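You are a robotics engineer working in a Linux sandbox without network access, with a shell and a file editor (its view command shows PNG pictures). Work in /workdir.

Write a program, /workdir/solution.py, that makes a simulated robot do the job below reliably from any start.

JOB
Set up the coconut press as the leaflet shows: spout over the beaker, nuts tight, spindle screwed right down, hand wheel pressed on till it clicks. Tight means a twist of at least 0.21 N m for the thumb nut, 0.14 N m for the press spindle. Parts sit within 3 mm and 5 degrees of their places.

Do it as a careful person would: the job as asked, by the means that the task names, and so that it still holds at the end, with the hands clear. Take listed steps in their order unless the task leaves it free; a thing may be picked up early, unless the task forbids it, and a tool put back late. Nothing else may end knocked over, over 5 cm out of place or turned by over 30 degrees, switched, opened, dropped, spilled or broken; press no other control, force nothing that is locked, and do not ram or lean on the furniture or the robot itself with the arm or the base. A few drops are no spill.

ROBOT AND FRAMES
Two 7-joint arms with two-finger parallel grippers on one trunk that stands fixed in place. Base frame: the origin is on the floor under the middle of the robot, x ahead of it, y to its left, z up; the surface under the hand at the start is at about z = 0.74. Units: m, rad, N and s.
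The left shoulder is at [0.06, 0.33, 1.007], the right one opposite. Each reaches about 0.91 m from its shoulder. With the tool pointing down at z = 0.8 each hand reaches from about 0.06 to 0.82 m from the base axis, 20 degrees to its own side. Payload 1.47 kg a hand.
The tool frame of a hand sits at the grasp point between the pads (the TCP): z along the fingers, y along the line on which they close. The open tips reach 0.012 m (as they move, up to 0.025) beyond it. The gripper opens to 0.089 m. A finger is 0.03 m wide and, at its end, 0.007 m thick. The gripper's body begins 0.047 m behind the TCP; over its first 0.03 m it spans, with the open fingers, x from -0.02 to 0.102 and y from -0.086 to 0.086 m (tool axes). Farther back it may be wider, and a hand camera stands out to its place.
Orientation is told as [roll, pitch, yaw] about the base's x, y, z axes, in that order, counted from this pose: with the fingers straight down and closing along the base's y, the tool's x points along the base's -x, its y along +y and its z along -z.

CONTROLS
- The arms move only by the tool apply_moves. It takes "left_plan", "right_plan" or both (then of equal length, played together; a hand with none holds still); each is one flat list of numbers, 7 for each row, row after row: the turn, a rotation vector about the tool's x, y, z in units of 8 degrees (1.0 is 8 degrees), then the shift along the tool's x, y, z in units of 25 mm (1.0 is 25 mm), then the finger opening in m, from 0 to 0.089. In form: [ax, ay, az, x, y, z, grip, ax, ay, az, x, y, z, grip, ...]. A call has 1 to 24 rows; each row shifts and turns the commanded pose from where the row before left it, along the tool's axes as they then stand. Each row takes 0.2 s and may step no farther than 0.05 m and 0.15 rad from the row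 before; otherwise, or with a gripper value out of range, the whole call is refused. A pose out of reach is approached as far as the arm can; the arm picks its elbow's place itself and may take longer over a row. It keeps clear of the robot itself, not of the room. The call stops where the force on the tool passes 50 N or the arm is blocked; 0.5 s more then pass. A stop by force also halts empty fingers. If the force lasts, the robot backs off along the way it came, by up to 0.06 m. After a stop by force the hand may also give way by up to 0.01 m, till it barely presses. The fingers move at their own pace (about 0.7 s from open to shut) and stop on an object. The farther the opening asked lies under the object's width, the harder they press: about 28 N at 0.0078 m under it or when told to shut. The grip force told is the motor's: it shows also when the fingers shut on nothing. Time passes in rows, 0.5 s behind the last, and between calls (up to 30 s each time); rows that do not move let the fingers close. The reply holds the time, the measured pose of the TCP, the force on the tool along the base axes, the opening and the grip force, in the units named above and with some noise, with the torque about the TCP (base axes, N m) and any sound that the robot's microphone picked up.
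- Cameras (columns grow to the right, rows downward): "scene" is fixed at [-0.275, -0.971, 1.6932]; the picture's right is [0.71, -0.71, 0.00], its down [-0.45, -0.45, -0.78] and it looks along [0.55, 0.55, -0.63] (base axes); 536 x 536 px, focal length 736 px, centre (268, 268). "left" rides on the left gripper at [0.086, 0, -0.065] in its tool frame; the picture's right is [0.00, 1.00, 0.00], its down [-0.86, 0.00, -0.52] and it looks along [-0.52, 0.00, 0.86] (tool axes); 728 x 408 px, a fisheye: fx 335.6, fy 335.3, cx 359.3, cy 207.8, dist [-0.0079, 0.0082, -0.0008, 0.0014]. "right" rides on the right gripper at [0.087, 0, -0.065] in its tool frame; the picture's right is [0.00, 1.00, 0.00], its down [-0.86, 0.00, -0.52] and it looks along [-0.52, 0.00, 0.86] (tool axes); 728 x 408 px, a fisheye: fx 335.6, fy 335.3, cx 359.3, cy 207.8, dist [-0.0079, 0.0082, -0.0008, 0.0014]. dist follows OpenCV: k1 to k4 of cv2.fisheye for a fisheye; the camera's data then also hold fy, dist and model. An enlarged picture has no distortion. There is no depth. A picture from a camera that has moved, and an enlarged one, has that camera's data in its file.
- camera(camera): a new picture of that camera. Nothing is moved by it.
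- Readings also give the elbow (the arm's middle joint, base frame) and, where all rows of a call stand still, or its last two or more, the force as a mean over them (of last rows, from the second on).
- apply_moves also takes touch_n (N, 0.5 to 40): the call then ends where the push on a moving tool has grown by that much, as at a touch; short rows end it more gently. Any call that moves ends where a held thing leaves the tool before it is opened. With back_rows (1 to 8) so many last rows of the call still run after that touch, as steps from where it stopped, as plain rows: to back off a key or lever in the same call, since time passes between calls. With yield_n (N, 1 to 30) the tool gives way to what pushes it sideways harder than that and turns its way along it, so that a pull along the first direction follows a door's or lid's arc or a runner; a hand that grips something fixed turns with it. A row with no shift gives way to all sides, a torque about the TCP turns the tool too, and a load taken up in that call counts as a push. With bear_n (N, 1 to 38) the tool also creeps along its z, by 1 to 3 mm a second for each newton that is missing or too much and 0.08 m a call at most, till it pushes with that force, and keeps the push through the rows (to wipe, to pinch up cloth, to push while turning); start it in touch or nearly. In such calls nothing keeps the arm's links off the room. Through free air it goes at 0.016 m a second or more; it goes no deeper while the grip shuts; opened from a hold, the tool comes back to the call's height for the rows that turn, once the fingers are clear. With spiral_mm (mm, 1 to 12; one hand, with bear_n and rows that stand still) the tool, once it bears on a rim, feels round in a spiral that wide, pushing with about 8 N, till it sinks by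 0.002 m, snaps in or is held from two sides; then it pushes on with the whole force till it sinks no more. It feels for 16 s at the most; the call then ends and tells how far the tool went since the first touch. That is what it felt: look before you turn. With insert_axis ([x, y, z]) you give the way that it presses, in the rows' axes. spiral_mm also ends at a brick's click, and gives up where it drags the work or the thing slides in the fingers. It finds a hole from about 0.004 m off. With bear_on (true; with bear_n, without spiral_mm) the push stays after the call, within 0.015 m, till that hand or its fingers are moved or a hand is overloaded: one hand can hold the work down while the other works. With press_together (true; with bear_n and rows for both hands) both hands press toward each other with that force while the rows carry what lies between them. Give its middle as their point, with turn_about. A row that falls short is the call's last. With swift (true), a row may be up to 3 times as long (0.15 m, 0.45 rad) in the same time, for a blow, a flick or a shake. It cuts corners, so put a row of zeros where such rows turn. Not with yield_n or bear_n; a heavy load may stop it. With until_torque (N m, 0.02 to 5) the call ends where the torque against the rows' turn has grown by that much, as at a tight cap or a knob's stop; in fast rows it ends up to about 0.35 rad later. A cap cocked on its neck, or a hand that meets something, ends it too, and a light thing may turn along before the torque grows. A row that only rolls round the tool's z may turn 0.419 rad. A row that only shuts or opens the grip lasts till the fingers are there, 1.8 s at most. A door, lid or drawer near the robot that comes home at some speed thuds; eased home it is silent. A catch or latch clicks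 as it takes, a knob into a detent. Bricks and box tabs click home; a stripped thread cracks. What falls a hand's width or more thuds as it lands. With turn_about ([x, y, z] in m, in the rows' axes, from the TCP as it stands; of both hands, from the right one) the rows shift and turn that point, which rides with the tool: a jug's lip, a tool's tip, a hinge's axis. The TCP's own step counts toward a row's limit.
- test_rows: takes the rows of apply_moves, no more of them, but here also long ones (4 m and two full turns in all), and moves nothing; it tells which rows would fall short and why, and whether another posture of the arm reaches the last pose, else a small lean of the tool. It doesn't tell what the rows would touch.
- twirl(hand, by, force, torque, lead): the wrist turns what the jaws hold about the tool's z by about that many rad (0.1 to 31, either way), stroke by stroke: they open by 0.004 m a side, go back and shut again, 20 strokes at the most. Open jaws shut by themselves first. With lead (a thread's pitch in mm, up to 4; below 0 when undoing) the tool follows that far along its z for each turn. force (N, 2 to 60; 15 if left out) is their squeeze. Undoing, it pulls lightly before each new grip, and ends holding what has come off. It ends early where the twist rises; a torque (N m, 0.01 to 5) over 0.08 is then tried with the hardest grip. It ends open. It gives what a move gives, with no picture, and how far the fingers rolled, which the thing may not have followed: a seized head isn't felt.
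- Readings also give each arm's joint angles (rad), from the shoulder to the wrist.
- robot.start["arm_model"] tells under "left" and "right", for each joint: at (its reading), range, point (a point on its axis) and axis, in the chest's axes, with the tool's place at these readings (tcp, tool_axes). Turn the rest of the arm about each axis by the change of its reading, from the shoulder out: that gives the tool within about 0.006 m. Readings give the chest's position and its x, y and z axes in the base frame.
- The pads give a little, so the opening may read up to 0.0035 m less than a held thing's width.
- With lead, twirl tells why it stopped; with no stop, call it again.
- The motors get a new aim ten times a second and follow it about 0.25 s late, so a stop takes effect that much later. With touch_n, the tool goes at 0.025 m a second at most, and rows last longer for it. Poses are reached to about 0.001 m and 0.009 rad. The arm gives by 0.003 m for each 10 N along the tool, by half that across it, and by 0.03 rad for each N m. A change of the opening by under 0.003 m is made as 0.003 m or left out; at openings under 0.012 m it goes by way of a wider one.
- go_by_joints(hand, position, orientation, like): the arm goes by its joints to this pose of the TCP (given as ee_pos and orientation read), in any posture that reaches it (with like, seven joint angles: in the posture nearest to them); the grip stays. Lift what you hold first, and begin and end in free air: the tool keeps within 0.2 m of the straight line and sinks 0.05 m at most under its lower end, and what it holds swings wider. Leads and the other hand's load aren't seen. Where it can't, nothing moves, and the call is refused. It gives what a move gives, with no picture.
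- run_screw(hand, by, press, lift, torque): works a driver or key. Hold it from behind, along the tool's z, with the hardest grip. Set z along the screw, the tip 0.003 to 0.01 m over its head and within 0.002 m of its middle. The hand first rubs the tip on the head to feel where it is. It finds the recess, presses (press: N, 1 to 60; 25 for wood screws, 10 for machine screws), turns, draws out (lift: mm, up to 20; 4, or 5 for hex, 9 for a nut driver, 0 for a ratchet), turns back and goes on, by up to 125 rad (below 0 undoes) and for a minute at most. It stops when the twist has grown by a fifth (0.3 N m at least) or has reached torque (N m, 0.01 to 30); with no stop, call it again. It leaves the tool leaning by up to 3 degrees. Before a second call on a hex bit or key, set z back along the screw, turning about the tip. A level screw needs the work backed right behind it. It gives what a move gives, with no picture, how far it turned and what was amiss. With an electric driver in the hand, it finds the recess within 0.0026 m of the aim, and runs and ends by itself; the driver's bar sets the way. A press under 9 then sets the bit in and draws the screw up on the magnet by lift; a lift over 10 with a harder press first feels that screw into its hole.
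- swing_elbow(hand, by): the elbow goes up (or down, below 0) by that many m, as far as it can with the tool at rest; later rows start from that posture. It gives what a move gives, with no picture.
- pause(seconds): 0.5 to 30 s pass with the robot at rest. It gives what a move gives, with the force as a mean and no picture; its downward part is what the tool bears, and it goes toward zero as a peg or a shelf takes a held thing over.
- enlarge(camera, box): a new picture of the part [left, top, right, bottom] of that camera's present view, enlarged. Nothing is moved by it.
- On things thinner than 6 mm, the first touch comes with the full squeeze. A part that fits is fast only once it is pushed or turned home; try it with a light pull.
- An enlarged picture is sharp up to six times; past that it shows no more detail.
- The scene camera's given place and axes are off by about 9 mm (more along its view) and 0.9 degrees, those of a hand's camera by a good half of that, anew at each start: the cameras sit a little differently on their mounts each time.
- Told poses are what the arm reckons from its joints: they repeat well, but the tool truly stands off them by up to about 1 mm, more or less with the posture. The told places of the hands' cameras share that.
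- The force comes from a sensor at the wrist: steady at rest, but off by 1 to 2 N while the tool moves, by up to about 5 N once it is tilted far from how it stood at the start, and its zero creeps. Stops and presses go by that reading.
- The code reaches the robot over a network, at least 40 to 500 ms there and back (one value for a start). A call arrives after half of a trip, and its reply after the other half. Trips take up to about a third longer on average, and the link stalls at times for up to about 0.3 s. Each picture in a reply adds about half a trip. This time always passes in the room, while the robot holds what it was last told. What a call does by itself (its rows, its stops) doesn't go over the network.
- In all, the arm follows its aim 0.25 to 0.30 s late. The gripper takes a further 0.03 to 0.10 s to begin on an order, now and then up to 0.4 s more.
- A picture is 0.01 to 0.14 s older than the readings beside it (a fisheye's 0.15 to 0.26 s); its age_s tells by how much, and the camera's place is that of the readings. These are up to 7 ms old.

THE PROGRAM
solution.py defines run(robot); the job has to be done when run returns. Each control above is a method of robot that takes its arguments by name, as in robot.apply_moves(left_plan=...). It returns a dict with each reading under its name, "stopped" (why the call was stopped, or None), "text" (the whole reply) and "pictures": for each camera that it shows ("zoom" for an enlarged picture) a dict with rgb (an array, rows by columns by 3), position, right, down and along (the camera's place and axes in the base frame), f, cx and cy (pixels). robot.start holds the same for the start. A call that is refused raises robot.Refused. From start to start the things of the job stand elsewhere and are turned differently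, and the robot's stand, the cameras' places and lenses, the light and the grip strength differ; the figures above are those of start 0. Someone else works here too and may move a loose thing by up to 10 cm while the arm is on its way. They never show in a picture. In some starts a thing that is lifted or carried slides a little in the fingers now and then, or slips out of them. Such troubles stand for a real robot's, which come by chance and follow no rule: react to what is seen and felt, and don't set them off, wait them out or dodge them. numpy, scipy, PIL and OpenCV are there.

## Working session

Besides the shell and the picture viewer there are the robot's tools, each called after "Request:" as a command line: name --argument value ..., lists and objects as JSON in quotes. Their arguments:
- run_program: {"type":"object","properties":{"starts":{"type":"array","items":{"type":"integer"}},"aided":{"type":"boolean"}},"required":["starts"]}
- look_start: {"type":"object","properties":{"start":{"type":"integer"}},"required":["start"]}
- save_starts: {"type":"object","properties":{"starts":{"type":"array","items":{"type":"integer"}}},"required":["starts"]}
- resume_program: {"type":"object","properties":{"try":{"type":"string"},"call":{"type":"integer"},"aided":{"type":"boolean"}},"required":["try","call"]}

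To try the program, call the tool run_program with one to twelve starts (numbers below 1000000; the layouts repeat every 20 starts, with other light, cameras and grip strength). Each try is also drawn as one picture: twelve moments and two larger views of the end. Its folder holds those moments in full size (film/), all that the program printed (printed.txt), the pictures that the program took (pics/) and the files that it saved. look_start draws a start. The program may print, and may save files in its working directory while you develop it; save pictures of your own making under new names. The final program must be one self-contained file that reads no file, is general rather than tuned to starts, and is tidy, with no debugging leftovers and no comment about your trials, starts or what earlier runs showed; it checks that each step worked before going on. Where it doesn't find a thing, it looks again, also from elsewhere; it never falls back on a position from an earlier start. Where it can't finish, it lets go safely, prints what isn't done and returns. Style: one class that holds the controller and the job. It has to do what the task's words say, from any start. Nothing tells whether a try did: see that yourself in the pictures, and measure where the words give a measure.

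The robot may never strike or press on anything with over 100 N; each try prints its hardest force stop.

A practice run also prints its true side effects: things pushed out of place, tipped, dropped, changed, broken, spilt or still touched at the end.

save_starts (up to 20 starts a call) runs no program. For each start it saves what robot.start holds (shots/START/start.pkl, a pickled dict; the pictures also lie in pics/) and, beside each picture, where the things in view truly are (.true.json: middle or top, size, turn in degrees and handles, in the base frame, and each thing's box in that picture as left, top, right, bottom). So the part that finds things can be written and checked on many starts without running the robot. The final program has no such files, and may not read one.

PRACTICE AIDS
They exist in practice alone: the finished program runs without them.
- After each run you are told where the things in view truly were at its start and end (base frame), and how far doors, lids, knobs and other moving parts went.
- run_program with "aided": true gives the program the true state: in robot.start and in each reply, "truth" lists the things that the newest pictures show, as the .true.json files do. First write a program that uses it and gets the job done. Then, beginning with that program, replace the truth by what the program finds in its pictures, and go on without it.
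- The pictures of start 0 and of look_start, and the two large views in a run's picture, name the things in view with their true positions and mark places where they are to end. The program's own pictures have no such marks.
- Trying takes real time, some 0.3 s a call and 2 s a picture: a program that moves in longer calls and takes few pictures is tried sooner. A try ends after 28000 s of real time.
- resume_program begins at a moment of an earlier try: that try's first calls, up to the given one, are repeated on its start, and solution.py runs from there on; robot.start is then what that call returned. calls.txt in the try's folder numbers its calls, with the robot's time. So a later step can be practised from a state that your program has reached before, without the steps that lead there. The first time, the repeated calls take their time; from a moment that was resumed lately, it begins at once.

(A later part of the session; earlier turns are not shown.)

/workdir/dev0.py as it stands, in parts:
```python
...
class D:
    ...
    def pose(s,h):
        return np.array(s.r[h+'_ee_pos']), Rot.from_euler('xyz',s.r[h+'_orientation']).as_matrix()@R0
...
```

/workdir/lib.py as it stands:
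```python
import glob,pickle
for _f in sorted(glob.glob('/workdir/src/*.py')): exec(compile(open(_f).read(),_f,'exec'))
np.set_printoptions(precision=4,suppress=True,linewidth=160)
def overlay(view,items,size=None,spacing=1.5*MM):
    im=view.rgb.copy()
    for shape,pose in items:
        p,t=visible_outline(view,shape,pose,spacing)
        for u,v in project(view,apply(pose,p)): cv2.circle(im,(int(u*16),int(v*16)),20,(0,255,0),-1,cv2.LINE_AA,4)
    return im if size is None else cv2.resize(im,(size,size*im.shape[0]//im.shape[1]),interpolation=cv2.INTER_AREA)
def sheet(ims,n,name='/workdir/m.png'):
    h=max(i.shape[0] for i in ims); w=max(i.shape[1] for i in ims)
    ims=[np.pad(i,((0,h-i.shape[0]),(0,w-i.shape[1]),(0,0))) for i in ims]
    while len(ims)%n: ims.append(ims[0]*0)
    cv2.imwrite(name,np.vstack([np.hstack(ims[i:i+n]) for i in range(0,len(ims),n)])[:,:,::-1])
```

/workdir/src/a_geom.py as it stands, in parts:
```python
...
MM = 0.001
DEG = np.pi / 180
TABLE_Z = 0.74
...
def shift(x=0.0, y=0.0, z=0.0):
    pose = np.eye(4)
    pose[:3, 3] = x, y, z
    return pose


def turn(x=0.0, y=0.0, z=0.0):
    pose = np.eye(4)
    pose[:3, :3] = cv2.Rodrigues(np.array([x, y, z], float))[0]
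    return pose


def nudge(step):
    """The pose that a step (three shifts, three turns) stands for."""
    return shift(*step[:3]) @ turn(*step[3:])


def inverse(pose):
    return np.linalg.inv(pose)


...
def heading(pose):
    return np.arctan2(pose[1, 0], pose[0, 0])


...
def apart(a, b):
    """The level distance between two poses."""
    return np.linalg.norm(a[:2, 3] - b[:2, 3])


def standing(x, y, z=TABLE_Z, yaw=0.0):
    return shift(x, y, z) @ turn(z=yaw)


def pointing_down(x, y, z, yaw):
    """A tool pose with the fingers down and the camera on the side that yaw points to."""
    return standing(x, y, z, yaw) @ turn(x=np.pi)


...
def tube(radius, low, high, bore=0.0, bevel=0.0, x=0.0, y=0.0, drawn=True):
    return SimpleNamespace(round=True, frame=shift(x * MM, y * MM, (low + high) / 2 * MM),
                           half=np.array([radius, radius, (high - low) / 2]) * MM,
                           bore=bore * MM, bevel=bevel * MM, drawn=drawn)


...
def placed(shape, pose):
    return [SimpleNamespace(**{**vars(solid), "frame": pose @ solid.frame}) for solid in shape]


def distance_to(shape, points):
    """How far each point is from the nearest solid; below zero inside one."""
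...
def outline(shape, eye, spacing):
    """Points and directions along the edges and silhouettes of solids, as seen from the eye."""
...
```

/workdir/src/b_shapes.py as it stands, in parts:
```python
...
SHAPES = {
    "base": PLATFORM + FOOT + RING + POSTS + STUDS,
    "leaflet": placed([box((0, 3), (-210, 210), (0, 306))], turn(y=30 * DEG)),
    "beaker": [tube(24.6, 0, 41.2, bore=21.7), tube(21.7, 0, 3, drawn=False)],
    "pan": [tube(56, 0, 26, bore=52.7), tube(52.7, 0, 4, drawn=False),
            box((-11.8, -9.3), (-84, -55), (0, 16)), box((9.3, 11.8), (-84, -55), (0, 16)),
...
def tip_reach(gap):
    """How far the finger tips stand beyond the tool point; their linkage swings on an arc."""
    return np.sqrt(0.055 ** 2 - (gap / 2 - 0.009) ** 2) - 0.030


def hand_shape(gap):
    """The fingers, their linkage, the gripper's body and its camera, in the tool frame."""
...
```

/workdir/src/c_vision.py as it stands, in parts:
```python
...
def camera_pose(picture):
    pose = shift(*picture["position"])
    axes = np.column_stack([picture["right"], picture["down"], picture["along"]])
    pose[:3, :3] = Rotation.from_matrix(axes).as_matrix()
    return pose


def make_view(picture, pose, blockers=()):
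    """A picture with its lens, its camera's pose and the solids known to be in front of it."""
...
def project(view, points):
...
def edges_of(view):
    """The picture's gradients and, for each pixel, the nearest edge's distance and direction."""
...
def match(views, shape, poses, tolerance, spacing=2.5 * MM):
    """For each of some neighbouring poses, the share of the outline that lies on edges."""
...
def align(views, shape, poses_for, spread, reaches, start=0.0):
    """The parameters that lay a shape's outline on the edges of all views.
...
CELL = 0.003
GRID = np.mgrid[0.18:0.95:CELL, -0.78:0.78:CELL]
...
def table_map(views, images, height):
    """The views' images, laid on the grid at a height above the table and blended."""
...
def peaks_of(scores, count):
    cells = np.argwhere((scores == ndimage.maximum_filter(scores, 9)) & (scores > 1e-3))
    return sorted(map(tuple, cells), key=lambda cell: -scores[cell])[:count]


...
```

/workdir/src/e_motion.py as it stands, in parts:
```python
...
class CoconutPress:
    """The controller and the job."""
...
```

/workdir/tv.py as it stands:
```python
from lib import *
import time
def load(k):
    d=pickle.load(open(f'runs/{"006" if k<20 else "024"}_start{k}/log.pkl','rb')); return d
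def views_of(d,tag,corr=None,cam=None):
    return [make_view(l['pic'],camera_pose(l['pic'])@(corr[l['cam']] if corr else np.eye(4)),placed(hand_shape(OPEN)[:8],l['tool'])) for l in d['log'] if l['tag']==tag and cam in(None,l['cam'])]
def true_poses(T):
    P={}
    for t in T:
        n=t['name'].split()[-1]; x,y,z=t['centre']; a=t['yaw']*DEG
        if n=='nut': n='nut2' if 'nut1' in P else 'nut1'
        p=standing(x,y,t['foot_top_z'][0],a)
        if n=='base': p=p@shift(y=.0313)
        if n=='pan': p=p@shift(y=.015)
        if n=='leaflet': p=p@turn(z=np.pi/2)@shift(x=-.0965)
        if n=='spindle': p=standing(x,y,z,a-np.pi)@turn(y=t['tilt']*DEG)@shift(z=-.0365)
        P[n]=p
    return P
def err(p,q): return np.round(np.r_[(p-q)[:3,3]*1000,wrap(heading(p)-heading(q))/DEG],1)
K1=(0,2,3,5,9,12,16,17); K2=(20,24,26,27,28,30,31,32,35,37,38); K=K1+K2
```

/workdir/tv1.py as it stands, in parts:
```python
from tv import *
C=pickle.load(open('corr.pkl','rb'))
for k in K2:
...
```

View /workdir/m.png

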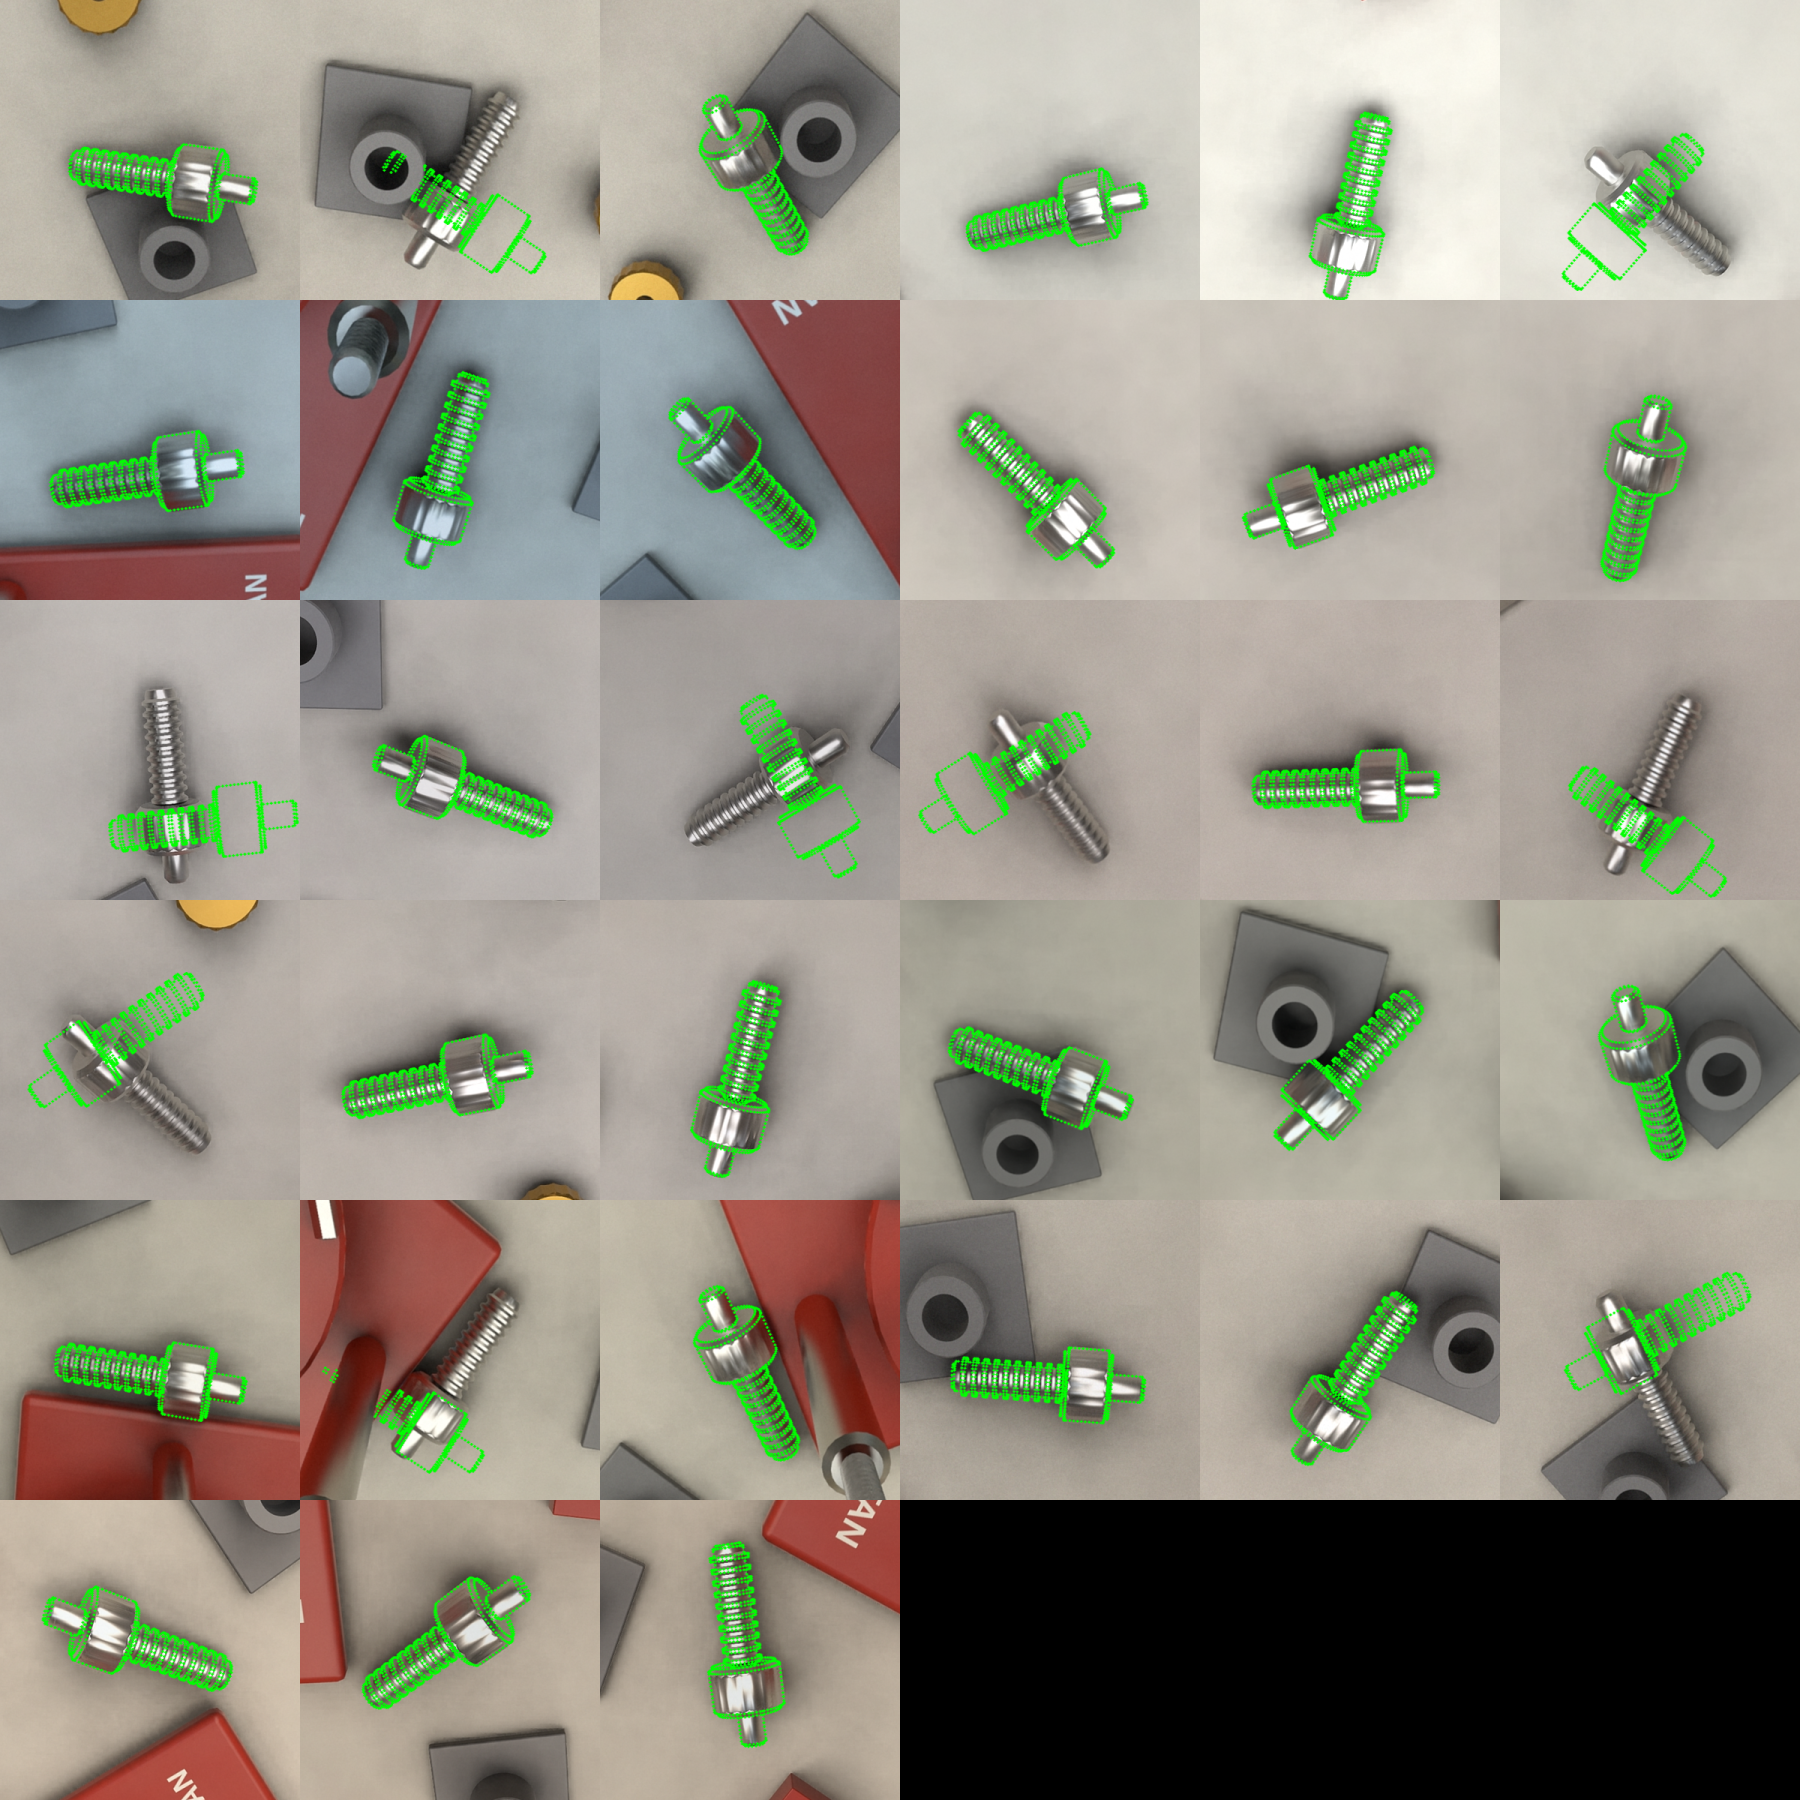

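```bash
cd /workdir && cat > tv5.py <<'E'
from tv import *
import sys
C=pickle.load(open('corr.pkl','rb'))
def lying(place,z=11.5,tilt=81):
    return place@shift(z=z*MM)@turn(y=tilt*DEG)@shift(z=-.0365)
S=SHAPES['spindle']
def covered(view,solids):
    mask=np.zeros(view.rgb.shape[:2],np.uint8)
    for solid in solids:
        px=project(view,outline([solid],view.pose[:3,3],5*MM)[0])
        cv2.fillConvexPoly(mask,cv2.convexHull(np.int32(px.clip(-5000,5000))),1)
    return cv2.dilate(mask,np.ones((5,5)))>0
def template_peaks(table,shape,z,yaws,count,band):
    offsets=np.mgrid[-55:56,-55:56].reshape(2,-1).T*CELL
    pts=np.c_[offsets,np.full(len(offsets),z)]
    scores=[]
    for yaw in yaws:
        beyond=distance_to(placed(shape,turn(z=yaw)),pts).reshape(111,111)
        inside,border=beyond<0,(beyond>CELL)&(beyond<band)
        scores.append(cv2.filter2D(table,-1,inside/inside.sum()-border/border.sum(),borderType=cv2.BORDER_CONSTANT))
    best=np.argmax(scores,0); m=np.max(scores,0)
    return [(standing(GRID[0][c],GRID[1][c],yaw=yaws[best[c]]),m[c]) for c in peaks_of(m,count)]
def busy_map(V,known):
    im=[]
    for v in V:
        e=edges_of(v); px=(v.pose[2,3]-TABLE_Z)/v.focal[0]
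        sharp=np.abs(cv2.Sobel(e.gx.mean(2),-1,1,0,scale=1/8)+cv2.Sobel(e.gy.mean(2),-1,0,1,scale=1/8))
        sharp=np.float32((sharp>e.floor*float(sys.argv[1]))&~covered(v,known+v.blockers[:8]))
        im.append(np.minimum(1,float(sys.argv[2])*cv2.GaussianBlur(sharp,(0,0),1*MM/px)))
    busy=table_map(V,im,.012)
    lines=np.maximum(*[cv2.morphologyEx(cv2.dilate(busy,None),cv2.MORPH_OPEN,np.ones(s)) for s in((1,35),(35,1))])
    return np.maximum(busy-lines,0)
ims=[]
for k in K:
    d=load(k); T=true_poses(d['truth']); V=views_of(d,'survey',C[k]); Z=views_of(d,'spindle',C[k])
    c=T['spindle']@shift(z=.0365)
    known=sum([placed(SHAPES[n.rstrip('12')][:1 if n=='holder' else 99],T[n]) for n in T if n.rstrip('12') in SHAPES and n!='spindle'],[])
    for v in V+Z: v.blockers+=placed(SHAPES['base'],T['base'])+placed(SHAPES['leaflet'],T['leaflet'])
    o=f'{k} '
    for near in [V]+[[z] for z in Z]:
        t=time.time()
        busy=busy_map(near,known)
        if near is V: ims.append(np.uint8(np.dstack([busy]*3)*255))
        G=template_peaks(busy,placed(S[:2]+[tube(7,0,43)],turn(y=np.pi/2)@shift(z=-.0365)),0,np.arange(0,360,10)*DEG,3,.02)
        o+=' | '+' '.join(f"{b:.2f}:{apart(g,c)*1000:.0f}" for g,b in G[:3 if near is V else 2])+f" {heading(G[0][0])/DEG:.0f}"
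    print(o,round(time.time()-t,1))
sheet(ims,3)
E
python3 tv5.py 1.0 1.5
```

```text
0  | 0.77:5 0.60:31 0.51:32 150 4.0
2  | 0.77:4 0.42:82 0.40:480 40 3.8
3  | 0.82:2 0.54:547 0.47:806 -160 3.8
5  | 0.81:3 0.47:430 0.46:497 -80 3.8
9  | 0.74:3 0.46:163 0.46:115 -70 3.7
12  | 0.76:1 0.58:31 0.39:50 150 3.5
16  | 0.87:2 0.52:700 0.49:108 -20 3.7
17  | 0.71:7 0.54:68 0.45:75 160 3.6
20  | 0.78:5 0.61:31 0.39:52 150 | 0.81:3 0.18:49 140 | 0.86:1 0.22:51 150 | 0.75:4 0.21:51 150 1.2
24  | 0.84:3 0.54:121 0.49:143 160 | 0.90:4 0.31:99 160 | 0.85:1 0.37:99 170 | 0.89:1 0.19:106 170 0.9
26  | 0.88:2 0.47:105 0.47:92 180 | 0.87:2 0.22:85 180 | 0.88:3 0.26:66 180 | 0.85:2 0.28:58 180 1.2
27  | 0.75:1 0.47:149 0.45:147 150 | 0.90:1 0.35:124 150 | 0.91:1 0.34:112 150 | 0.85:2 0.40:94 150 1.0
28  | 0.75:7 0.47:108 0.45:107 60 | 0.89:2 0.21:89 70 | 0.90:2 0.23:102 70 | 0.86:2 0.17:77 70 1.1
30  | 0.88:3 0.44:170 0.43:168 -60 | 0.86:1 0.25:94 -50 | 0.89:1 0.39:121 -60 | 0.91:1 0.29:111 -50 1.0
31  | 0.85:1 0.55:106 0.44:141 -70 | 0.92:1 0.37:103 -70 | 0.88:1 0.14:103 -70 | 0.96:1 0.17:101 -70 1.0
32  | 0.74:1 0.39:52 0.38:53 150 | 0.88:2 0.20:49 150 | 0.88:1 0.23:52 160 | 0.79:2 0.20:51 160 1.1
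35  | 0.70:2 0.45:84 0.44:63 170 | 0.83:1 0.22:65 170 | 0.92:2 0.27:61 170 | 0.89:1 0.31:57 170 0.9
37  | 0.78:8 0.46:906 0.43:72 160 | 0.83:0 0.18:65 160 | 0.84:0 0.21:68 160 | 0.80:0 0.18:55 160 1.1
38  | 0.78:0 0.49:333 0.42:100 -20 | 0.87:0 0.23:79 -20 | 0.88:3 0.32:51 -30 | 0.91:0 0.23:52 -30 1.1
```

View /workdir/m.png

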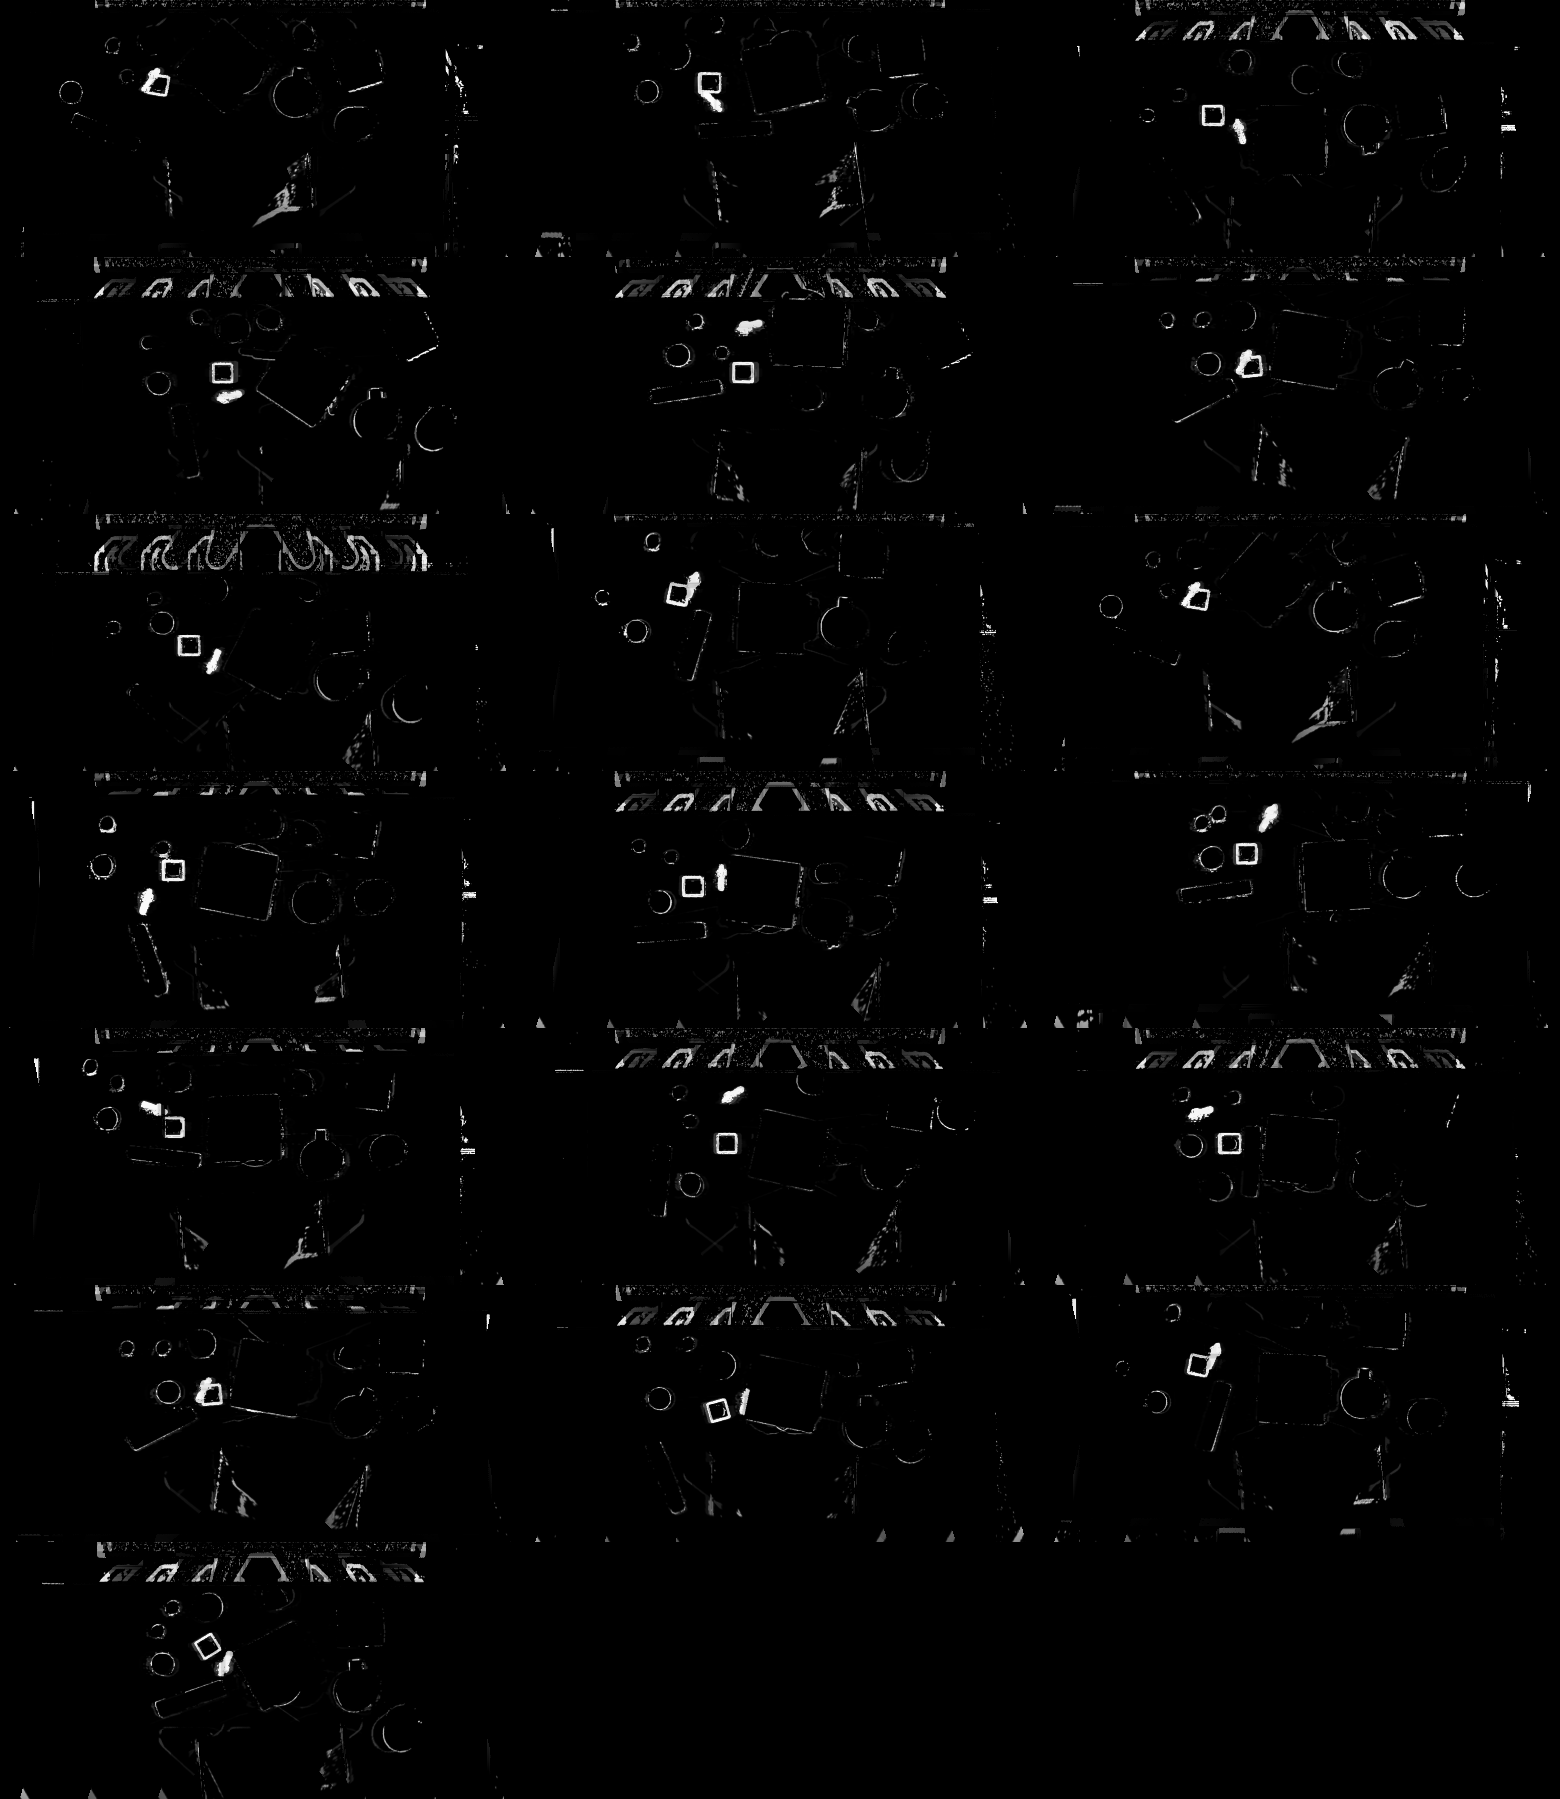

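```bash
cd /workdir && cat > tv6.py <<'E'
from tv import *
import json
M=pickle.load(open('mount2.pkl','rb'))
s0=pickle.load(open('shots/1/start.pkl','rb'))
j=CoconutPress(SimpleNamespace(start=s0))
def getview(run,n,h,gap):
    f=f'runs/{run}_start1/pics/{n:03d}_zoom'
    p=json.load(open(f+'.json')); p['rgb']=cv2.imread(f+'.png')[:,:,::-1].copy()
    tool=camera_pose(p)@inverse(j.arms[h].mount)
    return make_view(p,camera_pose(p)@M[h],placed(hand_shape(gap)[:8],tool)),tool
def G(tips,w,oy=0): return pointing_down(0,oy,tips+tip_reach(w),0)
GS=shift(z=.051)@turn(y=-55*DEG)@shift(z=tip_reach(.027)-.0085)@pointing_down(0,0,0,np.pi)@shift(x=.005)
jobs=[('beaker','left',G(.016,.05),.05,[('010',13),('010',18)]),('pan','left',G(.008,.003,.0543),.0044,[('010',36),('010',41)]),
('basket','left',G(.037,.003,.0413),.0056,[('010',58),('010',63)]),('cake','left',G(.036,.055),.05,[('013',84),('013',89)]),
('plate','right',G(.018,.024),.0233,[('010',104),('010',109)]),('bar','right',G(.003,.032),.0318,[('010',125),('010',130)]),
('nut','right',G(.004,.03),.0296,[('013',151),('013',156)]),('spindle','right',GS,.0266,[('019',261),('019',267)]),('wheel','right',G(.017,.055),.055,[('022',343),('022',347)])]
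ims=[]
for kind,h,g,gap,pics in jobs:
    for run,n in pics:
        v,tool=getview(run,n,h,gap); S=SHAPES[kind]; o=f'{kind} {n}'
        for spread in ([3*MM,1*MM,1e-7,1e-6,1e-6,.02],[3*MM,1*MM,3*MM,1e-6,1e-6,.02],[3*MM,1*MM,3*MM,1e-6,.05,.02],[3*MM,1*MM,3*MM,.02,.05,.02]):
            c=shift(z=.015)
            pf=lambda val:[tool@c@nudge(val)@inverse(c)@inverse(g)]
            val=align([v],S,pf,spread,np.geomspace(3*MM,.5*MM,8))
            P=pf(val)[0]; dd=(inverse(tool)@P-inverse(g))[:3,3]
            o+=f" | {np.round(dd*1000,1)} {np.round(val[3:]/DEG,1)} {match([v],S,[P],.7*MM)[0]:.2f}"
        print(o); ims.append(overlay(v,[(S,P)],450,2*MM))
sheet(ims,4)
E
python3 tv6.py
```

```text
beaker 13 | [-0.7 -0.2 -0. ] [ 0. -0. -0.] 0.81 | [-0.6 -0.2 -0.1] [ 0. -0. -0.] 0.80 | [-0.8 -0.3  0.1] [ 0.  -0.2 -0. ] 0.81 | [-0.8 -0.3  0.1] [ 0.  -0.2 -0. ] 0.81
beaker 18 | [-0.5 -0.2 -0. ] [-0.  0. -0.] 0.69 | [-0.4 -0.2 -0.1] [-0.  0.  0.] 0.68 | [ 0.4 -0.2 -0.5] [-0.   0.5  0. ] 0.68 | [ 0.5 -0.2 -0.5] [-0.1  0.5  0. ] 0.68
pan 36 | [-0.1 -1.3  0. ] [-0. -0.  0.] 0.68 | [-0.7 -1.1  1.1] [ 0.  -0.   0.1] 0.78 | [-1.1 -0.9  1.4] [ 0.  -0.3  0.1] 0.77 | [-1.  -1.3  1.1] [ 0.5 -0.5  0.1] 0.79
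pan 41 | [-0.  -1.2 -0. ] [-0. -0.  0.] 0.65 | [-0.8 -1.1  1.3] [ 0.  -0.   0.1] 0.76 | [-0.9 -1.   1.4] [ 0.  -0.1  0.1] 0.76 | [-0.8 -1.1  0.2] [-0.1 -0.7  0.1] 0.76
basket 58 | [-0.7 -1.3  0. ] [0.  0.  0.1] 0.79 | [-0.8 -1.2  0.5] [ 0.  -0.   0.1] 0.79 | [-0.8 -1.2  0.4] [0.  0.2 0.1] 0.79 | [-0.8 -1.7  0.2] [ 0.5 -0.2  0.1] 0.79
basket 63 | [-0.7 -1.3  0. ] [0.  0.  0.1] 0.72 | [-1.1 -1.1  0.7] [0.  0.  0.1] 0.74 | [-0.9 -1.1  0.6] [0.  0.1 0.1] 0.75 | [-0.9 -1.7  0.3] [0.5 0.  0.1] 0.76
cake 84 | [-2.4 -0.4  0. ] [-0. -0.  0.] 0.26 | [-3.2 -0.1  1.1] [-0.  0.  0.] 0.28 | [-3.3 -0.3  0.9] [-0.  -1.9 -0. ] 0.21 | [-3.1  0.4  0.4] [-1.2 -1.9 -0. ] 0.20
cake 89 | [-0.1 -0.4  0. ] [-0.  0.  0.] 0.04 | [-2.4 -0.3  5. ] [0. 0. 0.] 0.24 | [-1.7 -0.1  4.1] [ 0.   0.8 -0. ] 0.25 | [-1.8 -0.4  4.3] [ 0.4  0.8 -0. ] 0.27
plate 104 | [-1.8  0.4 -0. ] [ 0.  0. -0.] 0.66 | [-1.5  0.5 -0.7] [-0. -0. -0.] 0.72 | [-1.5  0.5 -0.8] [-0.  -0.3 -0. ] 0.72 | [-1.5  0.5 -0.8] [-0.1 -0.4 -0. ] 0.71
plate 109 | [-1.7  0.5 -0. ] [ 0.  0. -0.] 0.66 | [-1.4  0.5 -0.7] [-0. -0. -0.] 0.68 | [-1.4  0.5 -0.7] [-0. -0. -0.] 0.68 | [-1.4  0.5 -0.7] [-0. -0. -0.] 0.68
bar 125 | [0.1 0.3 0. ] [ 0.  -0.   0.1] 0.90 | [0.  0.3 0. ] [ 0.  -0.   0.1] 0.90 | [-0.   0.3  0.1] [ 0.  -0.1  0.1] 0.90 | [-0.   0.3  0.1] [ 0.  -0.1  0.1] 0.90
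bar 130 | [-0.5 -0.6 -0. ] [-0.  0.  0.] 0.44 | [-3.2  0.3  4.1] [-0. -0.  0.] 0.55 | [0.  0.3 4. ] [ 0. -0.  0.] 0.88 | [0.1 0.2 4. ] [0.3 0.  0. ] 0.88
nut 151 | [-1.   0.4 -0. ] [ 0. -0. -0.] 0.68 | [-0.2  0.3 -0.7] [ 0. -0. -0.] 0.71 | [-0.5  0.3 -0.6] [ 0.  -0.3  0. ] 0.70 | [-0.5  0.3 -0.6] [ 0.3 -0.3  0. ] 0.71
nut 156 | [-1.1  0.4 -0. ] [-0. -0. -0.] 0.68 | [ 0.1  0.4 -1. ] [ 0. -0. -0.] 0.70 | [-0.6  0.4 -0.5] [ 0.  -0.6  0. ] 0.69 | [-0.4  0.3 -0.7] [ 0.4 -0.4  0. ] 0.70
spindle 261 | [ 0.6 -0.2  0. ] [ 0.   0.  -0.8] 0.28 | [ 0.5 -0.2  0.2] [ 0.   0.  -0.8] 0.27 | [ 0.8 -0.2 -0.1] [ 0.   0.6 -0.8] 0.27 | [ 0.8 -0.2 -0.1] [ 0.3  0.6 -0.5] 0.27
spindle 267 | [ 0.6  0.  -0. ] [ 0.   0.  -0.4] 0.33 | [ 0.6  0.  -0. ] [ 0.   0.  -0.4] 0.33 | [ 0.6  0.  -0. ] [ 0.   0.  -0.4] 0.33 | [ 0.6  0.  -0. ] [ 0.2  0.  -0.3] 0.33
wheel 343 | [0.1 0.8 0. ] [0. 0. 0.] 0.56 | [-0.9  0.5  0.9] [0. 0. 0.] 0.55 | [-0.3  0.5  0.6] [-0.   0.5  0. ] 0.56 | [-0.3  0.5  0.6] [-0.   0.5  0. ] 0.57
wheel 347 | [-0.2  0.7  0. ] [0. 0. 0.] 0.51 | [-0.6  0.5  0.5] [0. 0. 0.] 0.47 | [0.3 0.5 0.1] [ 0.   0.9 -0. ] 0.52 | [ 0.4  0.6 -0. ] [ 0.  1. -0.] 0.53
```

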